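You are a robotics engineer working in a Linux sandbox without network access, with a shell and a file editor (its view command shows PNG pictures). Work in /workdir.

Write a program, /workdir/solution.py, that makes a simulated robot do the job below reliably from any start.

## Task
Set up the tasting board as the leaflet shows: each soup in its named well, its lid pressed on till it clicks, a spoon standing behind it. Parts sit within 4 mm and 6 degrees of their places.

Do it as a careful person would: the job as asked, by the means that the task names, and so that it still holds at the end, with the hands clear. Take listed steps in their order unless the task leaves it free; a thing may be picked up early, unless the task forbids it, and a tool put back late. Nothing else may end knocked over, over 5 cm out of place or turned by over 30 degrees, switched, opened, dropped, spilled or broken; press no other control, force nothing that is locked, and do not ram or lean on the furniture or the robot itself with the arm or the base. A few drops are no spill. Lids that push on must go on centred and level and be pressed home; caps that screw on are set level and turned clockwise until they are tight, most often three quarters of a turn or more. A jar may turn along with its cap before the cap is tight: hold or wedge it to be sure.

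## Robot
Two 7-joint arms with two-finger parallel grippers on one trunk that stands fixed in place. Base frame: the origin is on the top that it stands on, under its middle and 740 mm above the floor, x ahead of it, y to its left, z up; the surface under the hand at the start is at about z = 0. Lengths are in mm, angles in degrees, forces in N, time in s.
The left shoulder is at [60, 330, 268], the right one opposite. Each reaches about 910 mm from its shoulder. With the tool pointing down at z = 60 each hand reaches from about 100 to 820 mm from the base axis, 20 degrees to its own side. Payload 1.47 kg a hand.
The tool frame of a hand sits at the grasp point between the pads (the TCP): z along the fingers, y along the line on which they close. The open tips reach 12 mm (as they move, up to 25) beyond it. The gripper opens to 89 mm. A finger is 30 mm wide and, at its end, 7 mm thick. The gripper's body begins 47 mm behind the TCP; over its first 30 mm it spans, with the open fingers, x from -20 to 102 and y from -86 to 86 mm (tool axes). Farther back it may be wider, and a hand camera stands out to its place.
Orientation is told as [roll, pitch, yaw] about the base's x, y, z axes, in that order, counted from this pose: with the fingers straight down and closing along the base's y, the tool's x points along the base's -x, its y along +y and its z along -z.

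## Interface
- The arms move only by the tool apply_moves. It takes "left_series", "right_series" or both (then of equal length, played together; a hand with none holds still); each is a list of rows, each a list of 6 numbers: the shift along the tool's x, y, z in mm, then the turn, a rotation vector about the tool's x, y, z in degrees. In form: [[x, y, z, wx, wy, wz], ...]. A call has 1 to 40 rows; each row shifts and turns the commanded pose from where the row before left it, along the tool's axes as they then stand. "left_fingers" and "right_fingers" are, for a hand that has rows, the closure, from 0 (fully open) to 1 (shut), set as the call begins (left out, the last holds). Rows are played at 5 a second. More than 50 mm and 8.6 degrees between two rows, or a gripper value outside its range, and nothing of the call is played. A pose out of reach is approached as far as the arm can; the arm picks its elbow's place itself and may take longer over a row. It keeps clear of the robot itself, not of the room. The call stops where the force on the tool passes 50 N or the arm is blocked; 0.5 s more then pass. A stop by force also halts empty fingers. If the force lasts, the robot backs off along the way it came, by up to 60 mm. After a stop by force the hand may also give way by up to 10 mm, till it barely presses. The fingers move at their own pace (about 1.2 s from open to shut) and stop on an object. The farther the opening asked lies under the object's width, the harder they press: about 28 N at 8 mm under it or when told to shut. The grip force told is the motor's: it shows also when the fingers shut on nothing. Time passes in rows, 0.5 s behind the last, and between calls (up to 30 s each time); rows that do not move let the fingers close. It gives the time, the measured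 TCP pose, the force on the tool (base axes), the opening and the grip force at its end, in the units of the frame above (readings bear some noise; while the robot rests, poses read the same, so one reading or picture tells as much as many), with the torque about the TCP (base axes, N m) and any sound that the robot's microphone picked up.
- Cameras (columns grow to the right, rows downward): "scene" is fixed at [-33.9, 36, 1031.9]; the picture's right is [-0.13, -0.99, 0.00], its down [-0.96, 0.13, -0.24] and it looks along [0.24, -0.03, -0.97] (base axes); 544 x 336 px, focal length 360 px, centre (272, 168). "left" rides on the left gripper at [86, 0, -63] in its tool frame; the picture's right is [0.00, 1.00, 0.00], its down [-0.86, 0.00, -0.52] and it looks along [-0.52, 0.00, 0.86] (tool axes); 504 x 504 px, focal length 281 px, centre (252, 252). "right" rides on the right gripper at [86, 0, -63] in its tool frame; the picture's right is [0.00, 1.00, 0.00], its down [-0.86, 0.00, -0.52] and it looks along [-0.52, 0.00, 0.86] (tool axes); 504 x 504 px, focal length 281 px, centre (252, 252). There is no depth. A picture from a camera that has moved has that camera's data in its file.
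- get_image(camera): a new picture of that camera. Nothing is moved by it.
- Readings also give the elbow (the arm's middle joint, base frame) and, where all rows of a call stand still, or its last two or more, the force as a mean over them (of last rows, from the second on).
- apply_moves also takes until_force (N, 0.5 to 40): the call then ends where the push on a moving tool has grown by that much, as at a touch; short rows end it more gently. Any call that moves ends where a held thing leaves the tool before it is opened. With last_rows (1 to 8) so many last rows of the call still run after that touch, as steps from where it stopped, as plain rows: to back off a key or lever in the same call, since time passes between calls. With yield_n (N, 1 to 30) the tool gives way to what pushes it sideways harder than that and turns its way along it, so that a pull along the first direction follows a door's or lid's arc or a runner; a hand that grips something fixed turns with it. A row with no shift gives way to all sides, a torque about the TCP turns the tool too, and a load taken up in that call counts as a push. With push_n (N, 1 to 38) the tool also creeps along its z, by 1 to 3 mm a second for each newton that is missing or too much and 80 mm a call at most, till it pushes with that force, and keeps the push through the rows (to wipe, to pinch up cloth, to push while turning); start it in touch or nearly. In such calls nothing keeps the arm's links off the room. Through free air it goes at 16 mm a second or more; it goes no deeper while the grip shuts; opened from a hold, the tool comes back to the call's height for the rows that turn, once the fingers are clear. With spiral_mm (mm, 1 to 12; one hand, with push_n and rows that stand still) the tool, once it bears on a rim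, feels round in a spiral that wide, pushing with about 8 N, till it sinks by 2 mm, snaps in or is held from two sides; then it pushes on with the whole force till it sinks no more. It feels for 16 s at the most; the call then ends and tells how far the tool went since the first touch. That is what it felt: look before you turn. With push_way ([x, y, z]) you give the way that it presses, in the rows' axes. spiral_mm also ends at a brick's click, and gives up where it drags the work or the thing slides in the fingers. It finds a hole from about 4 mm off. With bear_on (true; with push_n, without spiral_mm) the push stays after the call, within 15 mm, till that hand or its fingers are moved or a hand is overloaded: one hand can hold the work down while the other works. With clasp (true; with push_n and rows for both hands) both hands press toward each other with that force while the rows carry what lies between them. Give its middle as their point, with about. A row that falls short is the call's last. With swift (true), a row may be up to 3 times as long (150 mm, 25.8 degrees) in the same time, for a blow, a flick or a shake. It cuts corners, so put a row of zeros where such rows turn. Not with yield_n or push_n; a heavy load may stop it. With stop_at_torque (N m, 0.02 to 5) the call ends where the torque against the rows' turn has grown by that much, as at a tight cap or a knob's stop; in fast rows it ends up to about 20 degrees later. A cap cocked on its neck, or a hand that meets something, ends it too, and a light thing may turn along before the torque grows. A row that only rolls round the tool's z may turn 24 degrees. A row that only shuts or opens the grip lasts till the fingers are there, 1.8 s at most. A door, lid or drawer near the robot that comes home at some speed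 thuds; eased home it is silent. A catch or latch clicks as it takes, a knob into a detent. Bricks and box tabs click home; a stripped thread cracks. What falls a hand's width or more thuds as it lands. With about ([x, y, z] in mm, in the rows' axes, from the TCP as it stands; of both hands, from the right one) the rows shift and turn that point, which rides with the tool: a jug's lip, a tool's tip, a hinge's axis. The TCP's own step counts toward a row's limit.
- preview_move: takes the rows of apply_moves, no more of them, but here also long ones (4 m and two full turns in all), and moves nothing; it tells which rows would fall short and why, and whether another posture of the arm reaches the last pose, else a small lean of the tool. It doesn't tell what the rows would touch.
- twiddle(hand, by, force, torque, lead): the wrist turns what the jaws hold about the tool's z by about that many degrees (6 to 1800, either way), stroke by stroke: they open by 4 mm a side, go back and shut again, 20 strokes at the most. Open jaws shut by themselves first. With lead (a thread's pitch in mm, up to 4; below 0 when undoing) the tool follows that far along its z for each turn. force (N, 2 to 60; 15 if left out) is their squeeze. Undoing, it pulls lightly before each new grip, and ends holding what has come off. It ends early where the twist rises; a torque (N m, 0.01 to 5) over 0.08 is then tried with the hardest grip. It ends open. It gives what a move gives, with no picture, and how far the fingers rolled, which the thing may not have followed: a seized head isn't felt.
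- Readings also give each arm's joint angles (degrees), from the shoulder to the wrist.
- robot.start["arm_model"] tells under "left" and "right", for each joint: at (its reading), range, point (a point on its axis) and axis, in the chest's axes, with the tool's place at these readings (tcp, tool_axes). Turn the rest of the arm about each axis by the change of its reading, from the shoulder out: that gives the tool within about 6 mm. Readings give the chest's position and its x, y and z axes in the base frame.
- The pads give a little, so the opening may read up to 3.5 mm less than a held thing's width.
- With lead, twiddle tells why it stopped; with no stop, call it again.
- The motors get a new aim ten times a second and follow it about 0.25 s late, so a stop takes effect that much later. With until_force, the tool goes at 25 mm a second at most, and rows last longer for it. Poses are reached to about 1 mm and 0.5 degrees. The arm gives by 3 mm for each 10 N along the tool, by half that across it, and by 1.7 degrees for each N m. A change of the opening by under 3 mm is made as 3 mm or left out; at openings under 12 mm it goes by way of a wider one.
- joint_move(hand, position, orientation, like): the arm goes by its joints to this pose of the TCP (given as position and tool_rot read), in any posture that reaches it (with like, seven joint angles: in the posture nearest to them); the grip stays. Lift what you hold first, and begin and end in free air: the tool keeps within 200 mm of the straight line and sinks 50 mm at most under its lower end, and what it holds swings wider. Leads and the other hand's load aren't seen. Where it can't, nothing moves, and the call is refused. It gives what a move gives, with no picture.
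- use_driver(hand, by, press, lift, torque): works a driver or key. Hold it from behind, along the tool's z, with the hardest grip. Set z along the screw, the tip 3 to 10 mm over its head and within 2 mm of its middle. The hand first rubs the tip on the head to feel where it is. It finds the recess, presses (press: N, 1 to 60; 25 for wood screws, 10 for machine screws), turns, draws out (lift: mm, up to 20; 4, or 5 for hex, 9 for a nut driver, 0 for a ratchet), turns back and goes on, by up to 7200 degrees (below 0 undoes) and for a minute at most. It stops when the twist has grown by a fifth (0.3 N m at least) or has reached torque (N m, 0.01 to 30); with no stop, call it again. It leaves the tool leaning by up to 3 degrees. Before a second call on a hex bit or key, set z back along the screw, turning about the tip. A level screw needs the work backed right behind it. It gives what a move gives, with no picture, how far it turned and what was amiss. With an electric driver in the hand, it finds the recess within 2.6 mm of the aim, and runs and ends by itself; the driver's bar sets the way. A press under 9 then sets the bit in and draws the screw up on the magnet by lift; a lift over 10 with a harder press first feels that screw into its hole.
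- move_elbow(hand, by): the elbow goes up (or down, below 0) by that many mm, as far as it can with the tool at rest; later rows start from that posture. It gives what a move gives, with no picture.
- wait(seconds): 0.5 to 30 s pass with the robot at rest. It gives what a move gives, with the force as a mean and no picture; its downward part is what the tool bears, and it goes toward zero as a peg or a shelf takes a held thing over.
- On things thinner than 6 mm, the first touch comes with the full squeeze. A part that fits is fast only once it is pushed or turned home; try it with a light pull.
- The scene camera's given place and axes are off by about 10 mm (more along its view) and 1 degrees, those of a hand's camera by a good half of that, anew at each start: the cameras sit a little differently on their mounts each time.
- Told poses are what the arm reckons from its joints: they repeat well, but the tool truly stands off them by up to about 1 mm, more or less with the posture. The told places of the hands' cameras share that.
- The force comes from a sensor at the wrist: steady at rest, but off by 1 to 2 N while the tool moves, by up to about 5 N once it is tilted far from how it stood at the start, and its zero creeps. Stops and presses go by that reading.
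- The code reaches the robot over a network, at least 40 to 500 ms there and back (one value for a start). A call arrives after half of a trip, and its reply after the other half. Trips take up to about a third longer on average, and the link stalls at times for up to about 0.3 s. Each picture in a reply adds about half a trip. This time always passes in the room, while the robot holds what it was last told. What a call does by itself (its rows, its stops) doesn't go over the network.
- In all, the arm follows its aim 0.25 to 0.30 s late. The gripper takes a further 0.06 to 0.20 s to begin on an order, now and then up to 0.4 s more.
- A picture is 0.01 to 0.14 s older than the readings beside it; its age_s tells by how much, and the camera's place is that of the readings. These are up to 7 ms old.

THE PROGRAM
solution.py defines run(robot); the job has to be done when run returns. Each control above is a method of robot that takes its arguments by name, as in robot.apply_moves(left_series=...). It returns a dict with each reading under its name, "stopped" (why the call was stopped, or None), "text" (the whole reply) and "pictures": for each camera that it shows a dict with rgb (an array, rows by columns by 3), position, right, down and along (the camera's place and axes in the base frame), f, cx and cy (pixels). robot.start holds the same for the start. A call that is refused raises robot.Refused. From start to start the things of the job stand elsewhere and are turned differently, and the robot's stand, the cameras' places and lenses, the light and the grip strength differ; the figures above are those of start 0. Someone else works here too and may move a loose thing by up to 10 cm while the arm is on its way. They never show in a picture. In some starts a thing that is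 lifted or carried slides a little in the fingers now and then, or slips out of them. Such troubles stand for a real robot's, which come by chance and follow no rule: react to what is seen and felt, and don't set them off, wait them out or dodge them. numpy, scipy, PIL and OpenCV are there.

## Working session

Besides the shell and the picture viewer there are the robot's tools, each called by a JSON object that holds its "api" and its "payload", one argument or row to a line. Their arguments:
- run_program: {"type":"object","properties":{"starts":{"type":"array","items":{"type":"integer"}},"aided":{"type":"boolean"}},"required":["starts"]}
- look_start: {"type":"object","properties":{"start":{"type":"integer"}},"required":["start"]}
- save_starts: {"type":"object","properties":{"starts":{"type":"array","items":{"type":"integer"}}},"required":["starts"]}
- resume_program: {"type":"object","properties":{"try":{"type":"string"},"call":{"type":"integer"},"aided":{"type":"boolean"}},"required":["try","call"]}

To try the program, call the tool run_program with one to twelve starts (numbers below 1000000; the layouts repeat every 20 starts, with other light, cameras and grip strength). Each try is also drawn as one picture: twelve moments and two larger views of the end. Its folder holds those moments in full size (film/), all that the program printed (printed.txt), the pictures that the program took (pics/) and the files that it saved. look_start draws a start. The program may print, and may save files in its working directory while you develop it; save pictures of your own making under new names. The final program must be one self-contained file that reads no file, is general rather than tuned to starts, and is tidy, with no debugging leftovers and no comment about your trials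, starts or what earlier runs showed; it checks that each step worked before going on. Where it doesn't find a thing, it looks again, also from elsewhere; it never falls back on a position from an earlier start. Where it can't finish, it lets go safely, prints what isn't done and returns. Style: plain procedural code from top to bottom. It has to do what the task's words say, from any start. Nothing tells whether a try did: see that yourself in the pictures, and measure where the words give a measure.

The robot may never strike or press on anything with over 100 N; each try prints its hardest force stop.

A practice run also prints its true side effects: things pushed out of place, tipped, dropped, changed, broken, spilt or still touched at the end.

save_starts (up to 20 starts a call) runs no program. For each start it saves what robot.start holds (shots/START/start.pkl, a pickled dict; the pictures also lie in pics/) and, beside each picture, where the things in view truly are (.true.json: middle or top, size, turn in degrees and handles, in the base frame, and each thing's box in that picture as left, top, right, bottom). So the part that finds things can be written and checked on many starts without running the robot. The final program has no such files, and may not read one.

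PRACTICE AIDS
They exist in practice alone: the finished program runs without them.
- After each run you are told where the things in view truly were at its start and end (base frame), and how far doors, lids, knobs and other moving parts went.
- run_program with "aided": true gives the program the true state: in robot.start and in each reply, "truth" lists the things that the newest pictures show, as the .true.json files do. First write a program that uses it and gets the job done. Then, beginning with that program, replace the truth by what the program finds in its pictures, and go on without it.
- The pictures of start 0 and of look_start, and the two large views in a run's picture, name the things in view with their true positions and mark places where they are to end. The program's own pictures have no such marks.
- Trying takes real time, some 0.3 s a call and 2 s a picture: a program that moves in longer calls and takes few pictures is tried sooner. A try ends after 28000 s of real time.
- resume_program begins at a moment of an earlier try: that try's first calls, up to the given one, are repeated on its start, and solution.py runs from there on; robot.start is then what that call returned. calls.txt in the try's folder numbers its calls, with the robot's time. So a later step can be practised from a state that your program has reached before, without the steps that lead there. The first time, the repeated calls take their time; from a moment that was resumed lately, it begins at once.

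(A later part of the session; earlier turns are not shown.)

{"api": "run_program", "payload": {
  "starts": [20,21,22,23,24,25,26,27,28,29],
  "aided": true
}}

```text
start 20: the program ran to its end; ended at 83 s after 50 calls; force stops 0; side effects: none; picture: runs/009_start20/film.png
truly, at the start (base frame, mm): tomato soup sample middle [446.0, 288.0, 23.0], turned 51.0 degrees; split pea soup sample middle [230.0, 331.0, 23.0], turned 7.0 degrees; corn soup sample middle [131.0, 73.0, 23.0], turned -131.0 degrees; tasting spoon middle [403.0, -268.0, 52.0], turned -96.0 degrees; tasting spoon middle [398.0, -312.0, 52.0], turned -96.0 degrees; tasting spoon middle [394.0, -356.0, 52.0], turned -96.0 degrees; tasting spoon middle [389.0, -399.0, 52.0], turned -96.0 degrees; dome lid middle [164.0, -241.0, 9.0], turned 83.0 degrees; dome lid middle [213.0, -355.0, 9.0], turned 88.0 degrees; dome lid middle [263.0, -228.0, 9.0], turned 61.0 degrees; dome lid middle [299.0, -376.0, 9.0], turned 91.0 degrees; leaflet middle [553.0, 10.0, 133.0], turned -96.0 degrees; spoon block middle [396.0, -334.0, 11.0], turned -96.0 degrees; spoon carton middle [633.0, -308.0, 58.0], turned -88.0 degrees; spoon carton middle [627.0, -368.0, 58.0], turned -91.0 degrees; spoon carton middle [627.0, -428.0, 58.0], turned -89.0 degrees
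truly, at the end (base frame, mm): tomato soup sample middle [446.0, 288.0, 23.0], turned 51.0 degrees; split pea soup sample middle [230.0, 331.0, 23.0], turned 7.0 degrees; corn soup sample middle [131.0, 73.0, 23.0], turned -131.0 degrees; tasting spoon middle [403.0, -268.0, 52.0], turned -96.0 degrees; tasting spoon middle [398.0, -312.0, 52.0], turned -96.0 degrees; tasting spoon middle [394.0, -356.0, 52.0], turned -96.0 degrees; tasting spoon middle [389.0, -399.0, 52.0], turned -96.0 degrees; dome lid middle [164.0, -241.0, 9.0], turned 83.0 degrees; dome lid middle [213.0, -355.0, 9.0], turned 88.0 degrees; dome lid middle [263.0, -228.0, 9.0], turned 61.0 degrees; dome lid middle [299.0, -376.0, 9.0], turned 91.0 degrees; spoon block middle [396.0, -334.0, 11.0], turned -96.0 degrees; napkin carton middle [627.0, 352.0, 58.0], turned -88.0 degrees; spoon carton middle [627.0, -368.0, 58.0], turned -91.0 degrees; spoon carton middle [633.0, -308.0, 58.0], turned -88.0 degrees; napkin carton middle [633.0, 292.0, 58.0], turned -92.0 degrees

start 21: the program ran to its end; ended at 87 s after 52 calls; force stops 0; side effects: none; picture: runs/009_start21/film.png
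truly, at the start (base frame, mm): tomato soup sample middle [275.0, 66.0, 23.0], turned -79.0 degrees; split pea soup sample middle [253.0, 165.0, 23.0], turned 76.0 degrees; corn soup sample middle [534.0, 266.0, 23.0], turned -172.0 degrees; black bean soup sample middle [389.0, 441.0, 23.0], turned 91.0 degrees; tasting spoon middle [483.0, -247.0, 52.0], turned -89.0 degrees; tasting spoon middle [484.0, -291.0, 52.0], turned -89.0 degrees; tasting spoon middle [485.0, -335.0, 52.0], turned -89.0 degrees; tasting spoon middle [485.0, -379.0, 52.0], turned -89.0 degrees; dome lid middle [191.0, -149.0, 9.0], turned 54.0 degrees; dome lid middle [242.0, -271.0, 9.0], turned 144.0 degrees; dome lid middle [359.0, -233.0, 9.0], turned -65.0 degrees; dome lid middle [387.0, -367.0, 9.0], turned 106.0 degrees; spoon block middle [484.0, -313.0, 11.0], turned -89.0 degrees; tasting board middle [419.0, -8.0, 12.0], turned -90.0 degrees; leaflet middle [637.0, -26.0, 133.0], turned -91.0 degrees; spoon carton middle [733.0, -308.0, 58.0], turned -88.0 degrees
truly, at the end (base frame, mm): tomato soup sample middle [275.0, 66.0, 23.0], turned -79.0 degrees; split pea soup sample middle [253.0, 165.0, 23.0], turned 76.0 degrees; corn soup sample middle [534.0, 266.0, 23.0], turned -172.0 degrees; black bean soup sample middle [389.0, 441.0, 23.0], turned 91.0 degrees; tasting spoon middle [483.0, -247.0, 52.0], turned -89.0 degrees; tasting spoon middle [484.0, -291.0, 52.0], turned -89.0 degrees; tasting spoon middle [485.0, -335.0, 52.0], turned -89.0 degrees; tasting spoon middle [485.0, -379.0, 52.0], turned -89.0 degrees; dome lid middle [191.0, -149.0, 9.0], turned 54.0 degrees; dome lid middle [242.0, -271.0, 9.0], turned 144.0 degrees; dome lid middle [359.0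, -233.0, 9.0], turned -65.0 degrees; dome lid middle [387.0, -367.0, 9.0], turned 106.0 degrees; spoon block middle [484.0, -313.0, 11.0], turned -89.0 degrees; napkin carton middle [727.0, 352.0, 58.0], turned -88.0 degrees; spoon carton middle [727.0, -368.0, 58.0], turned -91.0 degrees; spoon carton middle [733.0, -308.0, 58.0], turned -88.0 degrees

start 22: the program ran to its end; ended at 83 s after 50 calls; force stops 0; side effects: none; picture: runs/009_start22/film.png
truly, at the start (base frame, mm): tomato soup sample middle [380.0, 260.0, 23.0], turned 103.0 degrees; black bean soup sample middle [257.0, 243.0, 23.0], turned -71.0 degrees; tasting spoon middle [452.0, -209.0, 52.0], turned -67.0 degrees; tasting spoon middle [469.0, -249.0, 52.0], turned -67.0 degrees; tasting spoon middle [486.0, -290.0, 52.0], turned -67.0 degrees; tasting spoon middle [503.0, -331.0, 52.0], turned -67.0 degrees; dome lid middle [197.0, -110.0, 9.0], turned -84.0 degrees; dome lid middle [262.0, -264.0, 9.0], turned 62.0 degrees; dome lid middle [356.0, -210.0, 9.0], turned 70.0 degrees; dome lid middle [370.0, -341.0, 9.0], turned 62.0 degrees; spoon block middle [478.0, -270.0, 11.0], turned -67.0 degrees; spoon carton middle [683.0, -258.0, 58.0], turned -88.0 degrees; spoon carton middle [677.0, -318.0, 58.0], turned -91.0 degrees; tasting board middle [369.0, 42.0, 12.0], turned -90.0 degrees; leaflet middle [618.0, 53.0, 133.0], turned -92.0 degrees; spoon carton middle [677.0, -378.0, 58.0], turned -89.0 degrees
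truly, at the end (base frame, mm): tomato soup sample middle [380.0, 260.0, 23.0], turned 103.0 degrees; split pea soup sample middle [150.0, 219.0, 23.0], turned -95.0 degrees; corn soup sample middle [191.0, 363.0, 23.0], turned -23.0 degrees; black bean soup sample middle [257.0, 243.0, 23.0], turned -71.0 degrees; tasting spoon middle [452.0, -209.0, 52.0], turned -67.0 degrees; tasting spoon middle [469.0, -249.0, 52.0], turned -67.0 degrees; tasting spoon middle [486.0, -290.0, 52.0], turned -67.0 degrees; tasting spoon middle [503.0, -331.0, 52.0], turned -67.0 degrees; dome lid middle [197.0, -110.0, 9.0], turned -84.0 degrees; dome lid middle [262.0, -264.0, 9.0], turned 62.0 degrees; dome lid middle [356.0, -210.0, 9.0], turned 70.0 degrees; dome lid middle [370.0, -341.0, 9.0], turned 62.0 degrees; spoon block middle [478.0, -270.0, 11.0], turned -67.0 degrees; spoon carton middle [677.0, -318.0, 58.0], turned -91.0 degrees; spoon carton middle [677.0, -378.0, 58.0], turned -89.0 degrees; napkin carton middle [683.0, 342.0, 58.0], turned -92.0 degrees

start 23: the program ran to its end; ended at 89 s after 50 calls; force stops 0; side effects: none; picture: runs/009_start23/film.png
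truly, at the start (base frame, mm): tomato soup sample middle [228.0, 227.0, 23.0], turned -166.0 degrees; split pea soup sample middle [287.0, 447.0, 23.0], turned 64.0 degrees; black bean soup sample middle [403.0, 298.0, 23.0], turned 107.0 degrees; tasting spoon middle [393.0, -218.0, 52.0], turned -84.0 degrees; tasting spoon middle [397.0, -262.0, 52.0], turned -84.0 degrees; tasting spoon middle [402.0, -305.0, 52.0], turned -84.0 degrees; tasting spoon middle [406.0, -349.0, 52.0], turned -84.0 degrees; dome lid middle [144.0, -143.0, 9.0], turned 76.0 degrees; dome lid middle [109.0, -225.0, 9.0], turned 81.0 degrees; dome lid middle [289.0, -231.0, 9.0], turned 83.0 degrees; dome lid middle [269.0, -349.0, 9.0], turned 65.0 degrees; leaflet middle [582.0, -6.0, 133.0], turned -89.0 degrees; spoon block middle [399.0, -283.0, 11.0], turned -84.0 degrees; tasting board middle [319.0, -8.0, 12.0], turned -90.0 degrees; napkin carton middle [633.0, 292.0, 58.0], turned -92.0 degrees; spoon carton middle [633.0, -308.0, 58.0], turned -88.0 degrees
truly, at the end (base frame, mm): tomato soup sample middle [228.0, 227.0, 23.0], turned -166.0 degrees; split pea soup sample middle [287.0, 447.0, 23.0], turned 64.0 degrees; corn soup sample middle [116.0, 27.0, 23.0], turned -105.0 degrees; black bean soup sample middle [403.0, 298.0, 23.0], turned 107.0 degrees; tasting spoon middle [393.0, -218.0, 52.0], turned -84.0 degrees; tasting spoon middle [397.0, -262.0, 52.0], turned -84.0 degrees; tasting spoon middle [402.0, -305.0, 52.0], turned -84.0 degrees; tasting spoon middle [406.0, -349.0, 52.0], turned -84.0 degrees; dome lid middle [144.0, -143.0, 9.0], turned 76.0 degrees; dome lid middle [109.0, -225.0, 9.0], turned 81.0 degrees; dome lid middle [289.0, -231.0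, 9.0], turned 83.0 degrees; dome lid middle [269.0, -349.0, 9.0], turned 65.0 degrees; spoon block middle [399.0, -283.0, 11.0], turned -84.0 degrees; napkin carton middle [627.0, 352.0, 58.0], turned -88.0 degrees; spoon carton middle [627.0, -368.0, 58.0], turned -91.0 degrees; spoon carton middle [633.0, -308.0, 58.0], turned -88.0 degrees

start 24: the program ran to its end; ended at 106 s after 52 calls; force stops 0; side effects: none; picture: runs/009_start24/film.png
truly, at the start (base frame, mm): tomato soup sample middle [551.0, 342.0, 23.0], turned 120.0 degrees; split pea soup sample middle [381.0, 390.0, 23.0], turned -42.0 degrees; corn soup sample middle [242.0, 290.0, 23.0], turned 140.0 degrees; black bean soup sample middle [265.0, 153.0, 23.0], turned 93.0 degrees; tasting spoon middle [486.0, -220.0, 52.0], turned -85.0 degrees; tasting spoon middle [490.0, -264.0, 52.0], turned -85.0 degrees; tasting spoon middle [493.0, -308.0, 52.0], turned -85.0 degrees; tasting spoon middle [497.0, -352.0, 52.0], turned -85.0 degrees; dome lid middle [268.0, -110.0, 9.0], turned -156.0 degrees; dome lid middle [195.0, -195.0, 9.0], turned 86.0 degrees; dome lid middle [338.0, -212.0, 9.0], turned -107.0 degrees; dome lid middle [387.0, -332.0, 9.0], turned 73.0 degrees; tasting board middle [419.0, 42.0, 12.0], turned -90.0 degrees; leaflet middle [656.0, 22.0, 133.0], turned -97.0 degrees; spoon block middle [491.0, -286.0, 11.0], turned -85.0 degrees; napkin carton middle [733.0, 342.0, 58.0], turned -92.0 degrees
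truly, at the end (base frame, mm): tomato soup sample middle [551.0, 342.0, 23.0], turned 120.0 degrees; split pea soup sample middle [381.0, 390.0, 23.0], turned -42.0 degrees; corn soup sample middle [242.0, 290.0, 23.0], turned 140.0 degrees; black bean soup sample middle [265.0, 153.0, 23.0], turned 93.0 degrees; tasting spoon middle [486.0, -220.0, 52.0], turned -85.0 degrees; tasting spoon middle [490.0, -264.0, 52.0], turned -85.0 degrees; tasting spoon middle [493.0, -308.0, 52.0], turned -85.0 degrees; tasting spoon middle [497.0, -352.0, 52.0], turned -85.0 degrees; dome lid middle [268.0, -110.0, 9.0], turned -156.0 degrees; dome lid middle [195.0, -195.0, 9.0], turned 86.0 degrees; dome lid middle [338.0, -212.0, 9.0], turned -107.0 degrees; dome lid middle [387.0, -332.0, 9.0], turned 73.0 degrees; spoon block middle [491.0, -286.0, 11.0], turned -85.0 degrees; spoon carton middle [727.0, -318.0, 58.0], turned -92.0 degrees; spoon carton middle [727.0, -378.0, 58.0], turned -89.0 degrees; napkin carton middle [733.0, 342.0, 58.0], turned -92.0 degrees

start 25: the program crashed; ended at 0 s after 0 calls; force stops 0; side effects: none; picture: runs/009_start25/film.png
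truly, at the start (base frame, mm): tomato soup sample middle [269.0, 285.0, 23.0], turned 123.0 degrees; split pea soup sample middle [447.0, 307.0, 23.0], turned 159.0 degrees; corn soup sample middle [422.0, 444.0, 23.0], turned 9.0 degrees; black bean soup sample middle [280.0, 382.0, 23.0], turned -34.0 degrees; tasting spoon middle [428.0, -200.0, 52.0], turned -84.0 degrees; tasting spoon middle [433.0, -244.0, 52.0], turned -84.0 degrees; tasting spoon middle [438.0, -287.0, 52.0], turned -84.0 degrees; tasting spoon middle [442.0, -331.0, 52.0], turned -84.0 degrees; dome lid middle [233.0, -108.0, 9.0], turned 77.0 degrees; dome lid middle [180.0, -285.0, 9.0], turned 76.0 degrees; dome lid middle [342.0, -205.0, 9.0], turned 116.0 degrees; dome lid middle [321.0, -307.0, 9.0], turned 72.0 degrees; napkin carton middle [683.0, 342.0, 58.0], turned -92.0 degrees; napkin carton middle [677.0, 402.0, 58.0], turned -88.0 degrees; napkin carton middle [677.0, 462.0, 58.0], turned -92.0 degrees; napkin carton middle [683.0, 522.0, 58.0], turned -88.0 degrees
truly, at the end (base frame, mm): tomato soup sample middle [269.0, 285.0, 23.0], turned 123.0 degrees; split pea soup sample middle [447.0, 307.0, 23.0], turned 159.0 degrees; corn soup sample middle [422.0, 444.0, 23.0], turned 9.0 degrees; black bean soup sample middle [280.0, 382.0, 23.0], turned -34.0 degrees; tasting spoon middle [428.0, -200.0, 52.0], turned -84.0 degrees; tasting spoon middle [433.0, -244.0, 52.0], turned -84.0 degrees; tasting spoon middle [438.0, -287.0, 52.0], turned -84.0 degrees; tasting spoon middle [442.0, -331.0, 52.0], turned -84.0 degrees; dome lid middle [233.0, -108.0, 9.0], turned 77.0 degrees; dome lid middle [180.0, -285.0, 9.0], turned 76.0 degrees; dome lid middle [342.0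, -205.0, 9.0], turned 116.0 degrees; dome lid middle [321.0, -307.0, 9.0], turned 72.0 degrees; napkin carton middle [683.0, 342.0, 58.0], turned -92.0 degrees; napkin carton middle [677.0, 402.0, 58.0], turned -88.0 degrees; napkin carton middle [677.0, 462.0, 58.0], turned -92.0 degrees; napkin carton middle [683.0, 522.0, 58.0], turned -88.0 degrees
Traceback (most recent call last):
  File "solution.py", line 108, in run
    b=[t for t in robot.start['truth'] if t['name']=='leaflet'][0]['centre']
      ~~~~~~~~~~~~~~~~~~~~~~~~~~~~~~~~~~~~~~~~~~~~~~~~~~~~~~~~~^^^
IndexError: list index out of range

start 26: the program ran to its end; ended at 107 s after 52 calls; force stops 0; side effects: none; picture: runs/009_start26/film.png
truly, at the start (base frame, mm): tomato soup sample middle [446.0, 307.0, 23.0], turned -106.0 degrees; corn soup sample middle [310.0, 271.0, 23.0], turned 78.0 degrees; black bean soup sample middle [523.0, 197.0, 23.0], turned -88.0 degrees; tasting spoon middle [529.0, -161.0, 52.0], turned -91.0 degrees; tasting spoon middle [529.0, -205.0, 52.0], turned -91.0 degrees; tasting spoon middle [528.0, -249.0, 52.0], turned -91.0 degrees; tasting spoon middle [527.0, -293.0, 52.0], turned -91.0 degrees; dome lid middle [244.0, -129.0, 9.0], turned 73.0 degrees; dome lid middle [188.0, -242.0, 9.0], turned -94.0 degrees; dome lid middle [393.0, -125.0, 9.0], turned 69.0 degrees; dome lid middle [365.0, -217.0, 9.0], turned 65.0 degrees; tasting board middle [419.0, 92.0, 12.0], turned -90.0 degrees; spoon block middle [528.0, -227.0, 11.0], turned -91.0 degrees; leaflet middle [674.0, 87.0, 133.0], turned -93.0 degrees; napkin carton middle [733.0, 392.0, 58.0], turned -92.0 degrees; spoon carton middle [733.0, -208.0, 58.0], turned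 -88.0 degrees
truly, at the end (base frame, mm): tomato soup sample middle [446.0, 307.0, 23.0], turned -106.0 degrees; corn soup sample middle [310.0, 271.0, 23.0], turned 78.0 degrees; black bean soup sample middle [523.0, 197.0, 23.0], turned -88.0 degrees; tasting spoon middle [529.0, -161.0, 52.0], turned -91.0 degrees; tasting spoon middle [529.0, -205.0, 52.0], turned -91.0 degrees; tasting spoon middle [528.0, -249.0, 52.0], turned -91.0 degrees; tasting spoon middle [527.0, -293.0, 52.0], turned -91.0 degrees; dome lid middle [244.0, -129.0, 9.0], turned 73.0 degrees; dome lid middle [188.0, -242.0, 9.0], turned -94.0 degrees; dome lid middle [393.0, -125.0, 9.0], turned 69.0 degrees; dome lid middle [365.0, -217.0, 9.0], turned 65.0 degrees; spoon block middle [528.0, -227.0, 11.0], turned -91.0 degrees; spoon carton middle [727.0, -328.0, 58.0], turned -89.0 degrees; tasting board middle [419.0, 92.0, 12.0], turned -90.0 degrees; spoon carton middle [727.0, -268.0, 58.0], turned -91.0 degrees; spoon carton middle [733.0, -388.0, 58.0], turned -91.0 degrees

start 27: the program ran to its end; ended at 101 s after 52 calls; force stops 0; side effects: none; picture: runs/009_start27/film.png
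truly, at the start (base frame, mm): tomato soup sample middle [216.0, 282.0, 23.0], turned -92.0 degrees; split pea soup sample middle [202.0, -18.0, 23.0], turned -46.0 degrees; corn soup sample middle [360.0, 258.0, 23.0], turned -37.0 degrees; black bean soup sample middle [455.0, 291.0, 23.0], turned 171.0 degrees; tasting spoon middle [503.0, -210.0, 52.0], turned -85.0 degrees; tasting spoon middle [508.0, -254.0, 52.0], turned -85.0 degrees; tasting spoon middle [512.0, -298.0, 52.0], turned -85.0 degrees; tasting spoon middle [516.0, -341.0, 52.0], turned -85.0 degrees; dome lid middle [277.0, -171.0, 9.0], turned 71.0 degrees; dome lid middle [284.0, -275.0, 9.0], turned 69.0 degrees; dome lid middle [401.0, -270.0, 9.0], turned 87.0 degrees; dome lid middle [369.0, -377.0, 9.0], turned 159.0 degrees; tasting board middle [419.0, -8.0, 12.0], turned -90.0 degrees; spoon block middle [510.0, -276.0, 11.0], turned -85.0 degrees; leaflet middle [663.0, -24.0, 133.0], turned -92.0 degrees
truly, at the end (base frame, mm): tomato soup sample middle [216.0, 282.0, 23.0], turned -92.0 degrees; split pea soup sample middle [202.0, -18.0, 23.0], turned -46.0 degrees; corn soup sample middle [360.0, 258.0, 23.0], turned -37.0 degrees; black bean soup sample middle [455.0, 291.0, 23.0], turned 171.0 degrees; tasting spoon middle [503.0, -210.0, 52.0], turned -85.0 degrees; tasting spoon middle [508.0, -254.0, 52.0], turned -85.0 degrees; tasting spoon middle [512.0, -298.0, 52.0], turned -85.0 degrees; tasting spoon middle [516.0, -341.0, 52.0], turned -85.0 degrees; dome lid middle [277.0, -171.0, 9.0], turned 71.0 degrees; dome lid middle [284.0, -275.0, 9.0], turned 69.0 degrees; dome lid middle [401.0, -270.0, 9.0], turned 87.0 degrees; dome lid middle [369.0, -377.0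, 9.0], turned 159.0 degrees; spoon block middle [510.0, -276.0, 11.0], turned -85.0 degrees; napkin carton middle [727.0, 352.0, 58.0], turned -88.0 degrees; spoon carton middle [727.0, -368.0, 58.0], turned -92.0 degrees; spoon carton middle [733.0, -308.0, 58.0], turned -88.0 degrees

start 28: the program ran to its end; ended at 98 s after 52 calls; force stops 0; side effects: none; picture: runs/009_start28/film.png
truly, at the start (base frame, mm): tomato soup sample middle [219.0, 148.0, 23.0], turned -96.0 degrees; split pea soup sample middle [279.0, 486.0, 23.0], turned 144.0 degrees; corn soup sample middle [357.0, 335.0, 23.0], turned -116.0 degrees; black bean soup sample middle [195.0, 238.0, 23.0], turned -28.0 degrees; tasting spoon middle [636.0, -140.0, 52.0], turned -115.0 degrees; tasting spoon middle [618.0, -180.0, 52.0], turned -115.0 degrees; tasting spoon middle [600.0, -220.0, 52.0], turned -115.0 degrees; tasting spoon middle [582.0, -260.0, 52.0], turned -115.0 degrees; dome lid middle [195.0, -90.0, 9.0], turned 74.0 degrees; dome lid middle [196.0, -174.0, 9.0], turned 78.0 degrees; dome lid middle [432.0, -131.0, 9.0], turned 126.0 degrees; dome lid middle [324.0, -257.0, 9.0], turned 12.0 degrees; leaflet middle [616.0, 133.0, 133.0], turned -89.0 degrees; spoon block middle [609.0, -200.0, 11.0], turned -115.0 degrees; tasting board middle [419.0, 92.0, 12.0], turned -90.0 degrees; spoon carton middle [733.0, -208.0, 58.0], turned -88.0 degrees
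truly, at the end (base frame, mm): tomato soup sample middle [219.0, 148.0, 23.0], turned -96.0 degrees; corn soup sample middle [357.0, 335.0, 23.0], turned -116.0 degrees; black bean soup sample middle [195.0, 238.0, 23.0], turned -28.0 degrees; tasting spoon middle [600.0, -220.0, 52.0], turned -115.0 degrees; tasting spoon middle [582.0, -260.0, 52.0], turned -115.0 degrees; dome lid middle [195.0, -90.0, 9.0], turned 74.0 degrees; dome lid middle [196.0, -174.0, 9.0], turned 78.0 degrees; dome lid middle [432.0, -131.0, 9.0], turned 126.0 degrees; dome lid middle [324.0, -257.0, 9.0], turned 12.0 degrees; leaflet middle [616.0, 133.0, 133.0], turned -89.0 degrees; spoon block middle [609.0, -200.0, 11.0], turned -115.0 degrees; spoon carton middle [727.0, -328.0, 58.0], turned -89.0 degrees; tasting board middle [419.0, 92.0, 12.0], turned -90.0 degrees; spoon carton middle [727.0, -268.0, 58.0], turned -91.0 degrees; napkin carton middle [733.0, 392.0, 58.0], turned -92.0 degrees; spoon carton middle [733.0, -388.0, 58.0], turned -91.0 degrees

start 29: the program ran to its end; ended at 94 s after 52 calls; force stops 0; side effects: none; picture: runs/009_start29/film.png
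truly, at the start (base frame, mm): tomato soup sample middle [250.0, 74.0, 23.0], turned 83.0 degrees; split pea soup sample middle [502.0, 487.0, 23.0], turned 153.0 degrees; corn soup sample middle [217.0, 337.0, 23.0], turned -101.0 degrees; black bean soup sample middle [372.0, 348.0, 23.0], turned -134.0 degrees; tasting spoon middle [501.0, -120.0, 52.0], turned -100.0 degrees; tasting spoon middle [493.0, -163.0, 52.0], turned -100.0 degrees; tasting spoon middle [485.0, -206.0, 52.0], turned -100.0 degrees; tasting spoon middle [477.0, -249.0, 52.0], turned -100.0 degrees; dome lid middle [233.0, -73.0, 9.0], turned 118.0 degrees; dome lid middle [269.0, -194.0, 9.0], turned 92.0 degrees; dome lid middle [378.0, -144.0, 9.0], turned 97.0 degrees; dome lid middle [369.0, -272.0, 9.0], turned 75.0 degrees; spoon block middle [489.0, -185.0, 11.0], turned -100.0 degrees; tasting board middle [419.0, 92.0, 12.0], turned -90.0 degrees; leaflet middle [645.0, 104.0, 133.0], turned -91.0 degrees; spoon carton middle [733.0, -208.0, 58.0], turned -88.0 degrees
truly, at the end (base frame, mm): tomato soup sample middle [250.0, 74.0, 23.0], turned 83.0 degrees; split pea soup sample middle [502.0, 487.0, 23.0], turned 153.0 degrees; corn soup sample middle [217.0, 337.0, 23.0], turned -101.0 degrees; black bean soup sample middle [372.0, 348.0, 23.0], turned -134.0 degrees; tasting spoon middle [501.0, -120.0, 52.0], turned -100.0 degrees; tasting spoon middle [493.0, -163.0, 52.0], turned -100.0 degrees; tasting spoon middle [485.0, -206.0, 52.0], turned -100.0 degrees; tasting spoon middle [477.0, -249.0, 52.0], turned -100.0 degrees; dome lid middle [233.0, -73.0, 9.0], turned 118.0 degrees; dome lid middle [269.0, -194.0, 9.0], turned 92.0 degrees; dome lid middle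 [378.0, -144.0, 9.0], turned 97.0 degrees; dome lid middle [369.0, -272.0, 9.0], turned 75.0 degrees; spoon block middle [489.0, -185.0, 11.0], turned -100.0 degrees; leaflet middle [645.0, 104.0, 133.0], turned -91.0 degrees; spoon carton middle [727.0, -328.0, 58.0], turned -89.0 degrees; tasting board middle [419.0, 92.0, 12.0], turned -90.0 degrees
```

```bash
cd /workdir && ls && cat src/a_head.py src/b_motion.py && cat src/dev1.py && ls tmp runs
```

```text
pics
runs
shots
solution.py
src
start0
tmp
"""Sets up the soup tasting board: cups into their wells, lids pressed on, spoons stood behind.

Lengths are in mm and angles in degrees, in the base frame. A pose is (x, y, z, pitch, yaw):
the pitch leans the tool about the line on which its fingers close, and the yaw counts on
past half a turn, so that it also tells how far the wrist is wound.
"""
import cv2
import numpy as np
from scipy.ndimage import map_coordinates
from scipy.optimize import least_squares
from scipy.spatial.transform import Rotation

SIDE = {"left": 1, "right": -1}
SHOULDER = {"left": np.array([60.0, 330.0]), "right": np.array([60.0, -330.0])}
HOME = {"left": np.array([430.0, 340, 330, 0, 90]), "right": np.array([430.0, -340, 330, 0, -90])}
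HOME_JOINTS = [-8, -22, 6, 122, 2, 80, -92]
TOOL_DOWN = np.diag([-1.0, 1.0, -1.0])
FULL_WIDTH = 88.8

readings = {}   # the robot's latest readings
aim = {}        # per hand: the commanded pose and the commanded tool axes
mount = {}      # per hand: how its camera really sits (shift and turn in its own axes)
world = {}      # what was last seen of the things on the table


# ---------------------------------------------------------------- moving the arms

def tool_axes(pose):
    return Rotation.from_euler("yz", np.asarray(pose)[..., 3:5], degrees=True).as_matrix() @ TOOL_DOWN


def measured(hand):
    """The hand's pose as it reads, with the yaw wound as the last joint is, and its axes."""
    place, turn = np.array(readings[hand + "_position"]), readings[hand + "_tool_rot"]
    out = place[:2] - SHOULDER[hand]
    wound = np.degrees(np.arctan2(out[1], out[0])) + SIDE[hand] * (readings[hand + "_joint angles"][6] + 180)
    yaw = turn[2] + 360 * round((wound - turn[2]) / 360)
    return np.r_[place, turn[1], yaw], Rotation.from_euler("xyz", turn, degrees=True).as_matrix() @ TOOL_DOWN


def steps_along(start, waypoints, step):
    """Poses from start through the waypoints, a row apart, easing in and out of each leg."""
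    poses = []
    for end in np.array(waypoints, float):
        span = max(np.linalg.norm(end[:3] - start[:3]) / step, np.hypot(*(end[3:] - start[3:])) / 7.5)
        pace = np.ones(max(int(np.ceil(span)), 1))
        if span > 1.5 and step > 8:
            pace = np.r_[0.4, pace, 0.4]
        poses += [start + (end - start) * part for part in np.cumsum(pace) / pace.sum()]
        start = end
    return np.array(poses)


def rows_for(hand, poses):
    place, axes = aim[hand][0][:3], aim[hand][1]
    rows = []
    for pose in poses:
        new_axes = tool_axes(pose)
        turn = Rotation.from_matrix(axes.T @ new_axes).as_rotvec(degrees=True)
        rows.append(np.r_[axes.T @ (pose[:3] - place), turn].tolist())
        place, axes = pose[:3], new_axes
    return rows


def move(robot, hand, waypoints, step=45, width=None, rest=0, **options):
    """Moves through the waypoints; returns why the arm stopped early, or None."""
    poses = steps_along(aim[hand][0], waypoints, step)
    poses = np.vstack([poses] + [poses[-1:]] * rest)
    if width is not None:
        options[hand + "_fingers"] = float(np.clip(1 - width / FULL_WIDTH, 0, 1))
    for first in range(0, len(poses), 40):
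        part = poses[first:first + 40]
        reply = robot.apply_moves(**{hand + "_series": rows_for(hand, part)}, **options)
        readings.update(reply)
        aim[hand] = part[-1], tool_axes(part[-1])
        if reply["stopped"]:
            here = measured(hand)
            if "row's line" in reply["stopped"]:
                nearest = part[np.argmin(np.linalg.norm(part[:, :3] - here[0][:3], axis=1))].copy()
                nearest[2] = here[0][2]
                here = nearest, tool_axes(nearest)
            aim[hand] = here
            return reply["stopped"]
    return None


def go_home(robot, hand):
    """Takes the hand to its resting place, with the elbow upright and away from the wall."""
    pose = HOME[hand]
    reply = robot.joint_move(hand=hand, position=pose[:3].tolist(), orientation=[0.0, 0.0, float(pose[4])], like=HOME_JOINTS)
    readings.update(reply)
    aim[hand] = pose, tool_axes(pose)


import pickle
LOG=open('log.txt','w')
SEEN={}
def show(h,tag=''):
    r=readings
    print(h[0],tag,file=LOG,flush=True,*(r[h+'_position'],r[h+'_tool_rot'],'q',[round(a) for a in r[h+'_joint angles']],'el',r[h+'_elbow'],'t',r['t'],[l for l in r['text'].split('\n') if not l.startswith(('left_','right_','chest','t:','left joints','right joints','stops so'))] or ''))
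def snap(robot,h,name):
    r=robot.get_image(camera=h);p=r['pictures'][h]
    for t in r['truth']: SEEN[(t['name'],tuple(t['centre']))]=t
    pickle.dump({'pic':p,'r':{k:v for k,v in readings.items() if k!='pictures'},'truth':r.get('truth')},open(f'{name}.pkl','wb'))
def run(robot):
    readings.update(robot.start)
    for h in SIDE: aim[h]=measured(h)
    b=[t for t in robot.start['truth'] if t['name']=='leaflet'][0]['centre']
    for h in SIDE:
        go_home(robot,h);show(h,'home');snap(robot,h,h[0]+'home')
    bb=None
    for h,s in SIDE.items():
        move(robot,h,[[370,50,310,0,0]]);show(h);snap(robot,h,h[0]+'wide')
        if bb is None:
            bb=[t for t in readings['truth'] if t['name']=='tasting board']
            bb=bb[0]['centre'] if bb else [50*round((b[0]-230-19)/50)+19,50*round((b[1]+8)/50)-8]
        bx,by=bb[:2]
        for k,(dx,dy,z,yaw) in enumerate([(10,0,140,10),(-20,-30,130,90),(-70,0,150,170)]):
            move(robot,h,[[bx+dx,by+s*dy,z,0,s*yaw]]);show(h);snap(robot,h,h[0]+f'cal{k}')
        move(robot,h,[[340,by+s*60,300,0,s*150]]);show(h);snap(robot,h,h[0]+'back')
        move(robot,h,[[380,by+s*200,300,0,s*90]]);show(h);snap(robot,h,h[0]+'side')
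        go_home(robot,h);show(h,'home')

    items=[t for t in list(SEEN.values()) if 'soup' in t['name'] or 'lid' in t['name'] or t['name']=='spoon block']
    for h,s in SIDE.items():
        for k,t in enumerate(items):
            c=np.array(t['centre'][:2]);own='left' if 'soup' in t['name'] else 'right'
            use=own if np.linalg.norm(c-SHOULDER[own])>235 else [x for x in SIDE if x!=own][0]
            o=c-SHOULDER[h]
            if use!=h or np.linalg.norm(o)>690: continue
            az=np.degrees(np.arctan2(o[1],o[0]))
            z=125 if 'soup' in t['name'] else 170 if 'block' in t['name'] else 110
            yaw=t['yaw'] if 'block' in t['name'] else az+s*(50 if c[0]>bx else 50+40*(k%3))
            a=aim[h][0]
            move(robot,h,[[min(a[0],bx),a[1],200,0,a[4]],[min(c[0],bx),c[1],200,0,yaw],[*c,200,0,yaw],[*c,z,0,yaw]]);show(h,t['name']+str(c));snap(robot,h,h[0]+f'hov{k}_'+t['name'].split()[0])
        a=aim[h][0]
        move(robot,h,[[a[0],a[1],200,0,a[4]],[min(a[0],bx),a[1],250,0,a[4]]])
        go_home(robot,h);show(h,'home')
runs:
002_start1
004_start0
005_start1
006_start1
007_start1
008_start15
009_start20
009_start21
009_start22
009_start23
009_start24
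009_start25
009_start26
009_start27
009_start28
009_start29

tmp:
a.png
all.txt
b.png
ba.py
cal1.pkl
crop.py
grid.py
hl.png
kin.py
lay.png
lay.py
lib0.py
m0.png
m1.png
mont.py
pk.py
t1.py
t2.py
vis.py
```

```bash
cd /workdir && cat tmp/vis.py tmp/ba.py tmp/kin.py tmp/grid.py tmp/pk.py tmp/crop.py
```

```text
import numpy as np, pickle, cv2
from scipy.spatial.transform import Rotation as Rot
def load(f): return pickle.load(open(f,'rb'))
def cam(p,cal=None):
    R=np.array([p['right'],p['down'],p['along']],float).T
    u,_,vt=np.linalg.svd(R);R=u@vt
    c=np.array(p['position'],float);f=p['f'];k=0
    if cal is not None:
        c=c+R@cal[:3];R=R@Rot.from_rotvec(np.radians(cal[3:6])).as_matrix()
        if len(cal)>6: f=f*(1+cal[6]);k=cal[7]
    return c,R,f,p['cx']-0.5,p['cy']-0.5,k
def proj(C,P):
    c,R,f,cx,cy,k=C
    q=(np.asarray(P,float)-c)@R
    z=np.maximum(q[...,2],1e-3)
    x=q[...,0]/z;y=q[...,1]/z;d=1+k*(x*x+y*y)
    return np.stack([cx+f*x*d,cy+f*y*d],-1)
def rect(p,C,x0,x1,y0,y1,z,s):
    xs=np.arange(x1,x0,-1/s);ys=np.arange(y1,y0,-1/s)
    X,Y=np.meshgrid(xs,ys,indexing='ij')
    uv=proj(C,np.stack([X,Y,X*0+z],-1)).astype(np.float32)
    return cv2.remap(p['rgb'],uv[...,0],uv[...,1],cv2.INTER_CUBIC)
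import sys;sys.path.insert(0,'tmp')
from vis import *
from scipy.optimize import least_squares
from scipy.ndimage import map_coordinates, gaussian_filter
np.set_printoptions(precision=3,suppress=True,linewidth=150)
names=['pitch','wx','wr','hx','hr','sx0','sx1','sy','sz','zb','bx1','by']
g0=np.array([80,0,20.7,50,3.7,-58.5,-30,161,0.3,23,63,165.])
def model(g):
    pitch,wx,wr,hx,hr,sx0,sx1,sy,sz,zb,bx1,by=g
    P=[];N=[];K=[]
    for i in (-1.5,-.5,.5,1.5):
        for x,r,n,k in ((wx,wr,24,0),(hx,hr,12,1)):
            for a in np.arange(n)*2*np.pi/n:
                d=np.array([np.cos(a),np.sin(a),0]);P.append([x,i*pitch,zb]+r*d);N.append(d);K.append(k)
    for y in np.linspace(-155,155,32):
        P+= [[sx0,y,zb+sz],[sx1,y,zb+sz]];N+=[[1,0,0],[-1,0,0]];K+=[2,2]
    for x in np.linspace(-55,-34,8):
        P+= [[x,sy,zb+sz],[x,-sy,zb+sz]];N+=[[0,-1,0],[0,1,0]];K+=[3,3]
    return np.array(P,float),np.array(N,float),np.array(K)
def place(P,b,vec=False):
    R=Rot.from_euler('z',b[2],degrees=True).as_matrix()
    return P@R.T+(0 if vec else np.array([b[0],b[1],0]))
def edges(L,C,P,N,reach):
    uv=proj(C,P);t=proj(C,P+0.1*np.cross(N,[0,0,1]))-uv;d=proj(C,P+0.1*N)-uv
    n=np.stack([t[:,1],-t[:,0]],1);n/=np.linalg.norm(n,axis=1)[:,None]+1e-12;n*=np.sign((n*d).sum(1))[:,None]
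    s=np.arange(-reach-1,reach+1.01,0.25)
    Q=uv[:,None]+s[None,:,None]*n[:,None]
    v=map_coordinates(L,[Q[...,1],Q[...,0]],order=3,mode='nearest',prefilter=False)
    g=v[:,4:]-v[:,:-4];ss=s[2:-2]
    k=np.clip(g.argmax(1),1,len(ss)-2);i=np.arange(len(k))
    a,b,c=g[i,k-1],g[i,k],g[i,k+1]
    off=ss[k]+0.25*np.clip(0.5*(a-c)/(a-2*b+c-1e-9),-1,1)
    ok=(b>2.5)&(np.abs(off)<reach)&(uv.min(1)>5)&(uv.max(1)<498)
    ok&=~((uv[:,1]>300)&(np.abs(uv[:,0]-252)>95))
    return uv+off[:,None]*n,n,ok
if __name__=='__main__':
  V=[]
  for h in 'lr':
    for k in range(11):
        p=load(f'runs/005_start1/c{h}{k:02d}.pkl')['pic'];V.append((h=='r',p,p['rgb'].astype(float).mean(2)))
  cal=np.zeros((2,8));b=np.array([419,-8,0.]);g=g0.copy()
  D=np.zeros((len(V),3))
  for it,reach in enumerate((9,9,6,4,3,2,2,2)):
    P,N,K=model(g);obs=[]
    for j,(h,p,L) in enumerate(V):
        obs.append(edges(L,cam(p,cal[int(h)]),place(P,b)+D[j],place(N,b,1),reach))
    free=it>=4
    def res(x,det=False):
        cal=x[:16].reshape(2,8);b=x[16:19];g=x[19:31];D=x[31:].reshape(-1,3)
        P,_,_=model(g);W=place(P,b);out=[]
        for j,((h,p,L),(q,n,ok)) in enumerate(zip(V,obs)):
            out.append((((proj(cam(p,cal[int(h)]),W+D[j])-q)*n).sum(1))[ok]/0.3)
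        if det: return out
        return np.concatenate(out+[(g-g0)*(0.5 if free else 100),cal[:,6:].ravel()*(10 if free else 1e5),D.ravel()*(10 if free else 100)])
    x=least_squares(res,np.r_[cal.ravel(),b,g,D.ravel()],loss='cauchy' if it>2 else 'soft_l1',x_scale='jac',max_nfev=15).x
    cal=x[:16].reshape(2,8);b=x[16:19];g=x[19:31];D=x[31:].reshape(-1,3)
    print(it,np.median(np.abs(np.concatenate(res(x,1))))*.3)
  print(cal,b,dict(zip(names,g.round(2))));print(D.T)
  pickle.dump((cal,b,g),open('tmp/cal1.pkl','wb'))
import numpy as np,pickle,re,sys
from scipy.spatial.transform import Rotation as Rot
R0=np.diag([-1.,1,-1])
def rot(r): return Rot.from_euler('xyz',r,degrees=True).as_matrix()@R0
def rod(a,t):
    K=np.array([[0,-a[2],a[1]],[a[2],0,-a[0]],[-a[1],a[0],0]]);return np.eye(3)+np.sin(t)*K+(1-np.cos(t))*K@K
def fk(m,q):
    R=np.eye(3);t=np.array([0,0,268.]);P=[];A=[]
    for p,a,d in zip(np.array(m['point']),np.array(m['axis']),np.radians(np.array(q)-m['at'])):
        a=a/np.linalg.norm(a)
        P.append(R@p+t);A.append(R@a);Q=rod(a,d);t=t+R@(p-Q@p);R=R@Q
    return np.array(P),np.array(A),R@m['tcp']+t,R@np.array(m['tool_axes']).T
def track(m,q,p1,R1,W=np.ones(7),n=20):
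    q=np.array(q,float);_,_,p0,Ra=fk(m,q);rv=Rot.from_matrix(R1@Ra.T).as_rotvec()
    for s in list(np.linspace(0,1,n+1)[1:])+[1,1]:
        P,A,p,R=fk(m,q)
        e=np.r_[p0+s*(p1-p0)-p,300*Rot.from_matrix(Rot.from_rotvec(s*rv).as_matrix()@Ra@R.T).as_rotvec()]
        J=np.vstack([np.cross(A,p-P).T,300*A.T])*W
        q+=np.degrees(W*(J.T@np.linalg.solve(J@J.T+np.eye(6),e)))
    return q
if __name__=='__main__':
    s=pickle.load(open('shots/1/start.pkl','rb'))
    np.set_printoptions(precision=0,suppress=True)
    for h in ('left','right'):
        m=s['arm_model'][h];q=np.array(m['at'])
        for l in open('runs/005_start1/printed.txt').read().split('\n')+['reset']+open('runs/006_start1/printed.txt').read().split('\n'):
            if l=='reset':q=np.array(m['at'])
            if not l.startswith(h+' ['):continue
            L=[eval(x) for x in re.findall(r'\[[-0-9., ]+\]',l)]
            q1=np.array(L[4],float)
            if np.abs(q1-q).max()>12:
                qq=track(m,q,np.array(L[1]),rot(L[2]));print(h,L[0],q1,qq-q1)
            q=q1
import sys,cv2,numpy as np
# grid.py out cols scale files...
out,cols,sc=sys.argv[1],int(sys.argv[2]),float(sys.argv[3])
ims=[]
for f in sys.argv[4:]:
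    im=cv2.imread(f); im=cv2.resize(im,None,fx=sc,fy=sc,interpolation=cv2.INTER_CUBIC if sc>1 else cv2.INTER_AREA)
    cv2.putText(im,f.split('/')[-1],(4,14),0,0.45,(0,255,255),1); ims.append(im)
H=max(i.shape[0] for i in ims);W=max(i.shape[1] for i in ims)
ims=[cv2.copyMakeBorder(i,0,H-i.shape[0],0,W-i.shape[1],0) for i in ims]
while len(ims)%cols: ims.append(ims[0]*0)
cv2.imwrite(out,np.vstack([np.hstack(ims[r:r+cols]) for r in range(0,len(ims),cols)]))
import sys,cv2,numpy as np,pickle
out,cols,sc=sys.argv[1],int(sys.argv[2]),float(sys.argv[3])
ims=[]
for f in sys.argv[4:]:
    im=pickle.load(open(f,'rb'))['pic']['rgb'][::-1,::-1,::-1]; im=cv2.resize(im,None,fx=sc,fy=sc,interpolation=cv2.INTER_AREA)
    cv2.putText(im,'/'.join(f.split('/')[-2:]),(4,14),0,0.4,(0,255,255),1); ims.append(im)
while len(ims)%cols: ims.append(ims[0]*0)
cv2.imwrite(out,np.vstack([np.hstack(ims[r:r+cols]) for r in range(0,len(ims),cols)]))
import sys,cv2,numpy as np
# crop.py out cols size gain file:x:y:w ...
out,cols,size,gain=sys.argv[1],int(sys.argv[2]),int(sys.argv[3]),float(sys.argv[4])
ims=[]
for a in sys.argv[5:]:
    f,x,y,w=a.split(':');x,y,w=int(x),int(y),int(w)
    im=cv2.getRectSubPix(cv2.imread(f),(w,w),(x+0.5,y+0.5))
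    im=(255*(im/255.)**(1/gain)).astype(np.uint8)
    im=cv2.resize(im,(size,size),interpolation=cv2.INTER_CUBIC)
    cv2.putText(im,f.split('/')[-1],(4,14),0,0.45,(0,255,255),1); ims.append(im)
while len(ims)%cols: ims.append(ims[0]*0)
cv2.imwrite(out,np.vstack([np.hstack(ims[r:r+cols]) for r in range(0,len(ims),cols)]))
```

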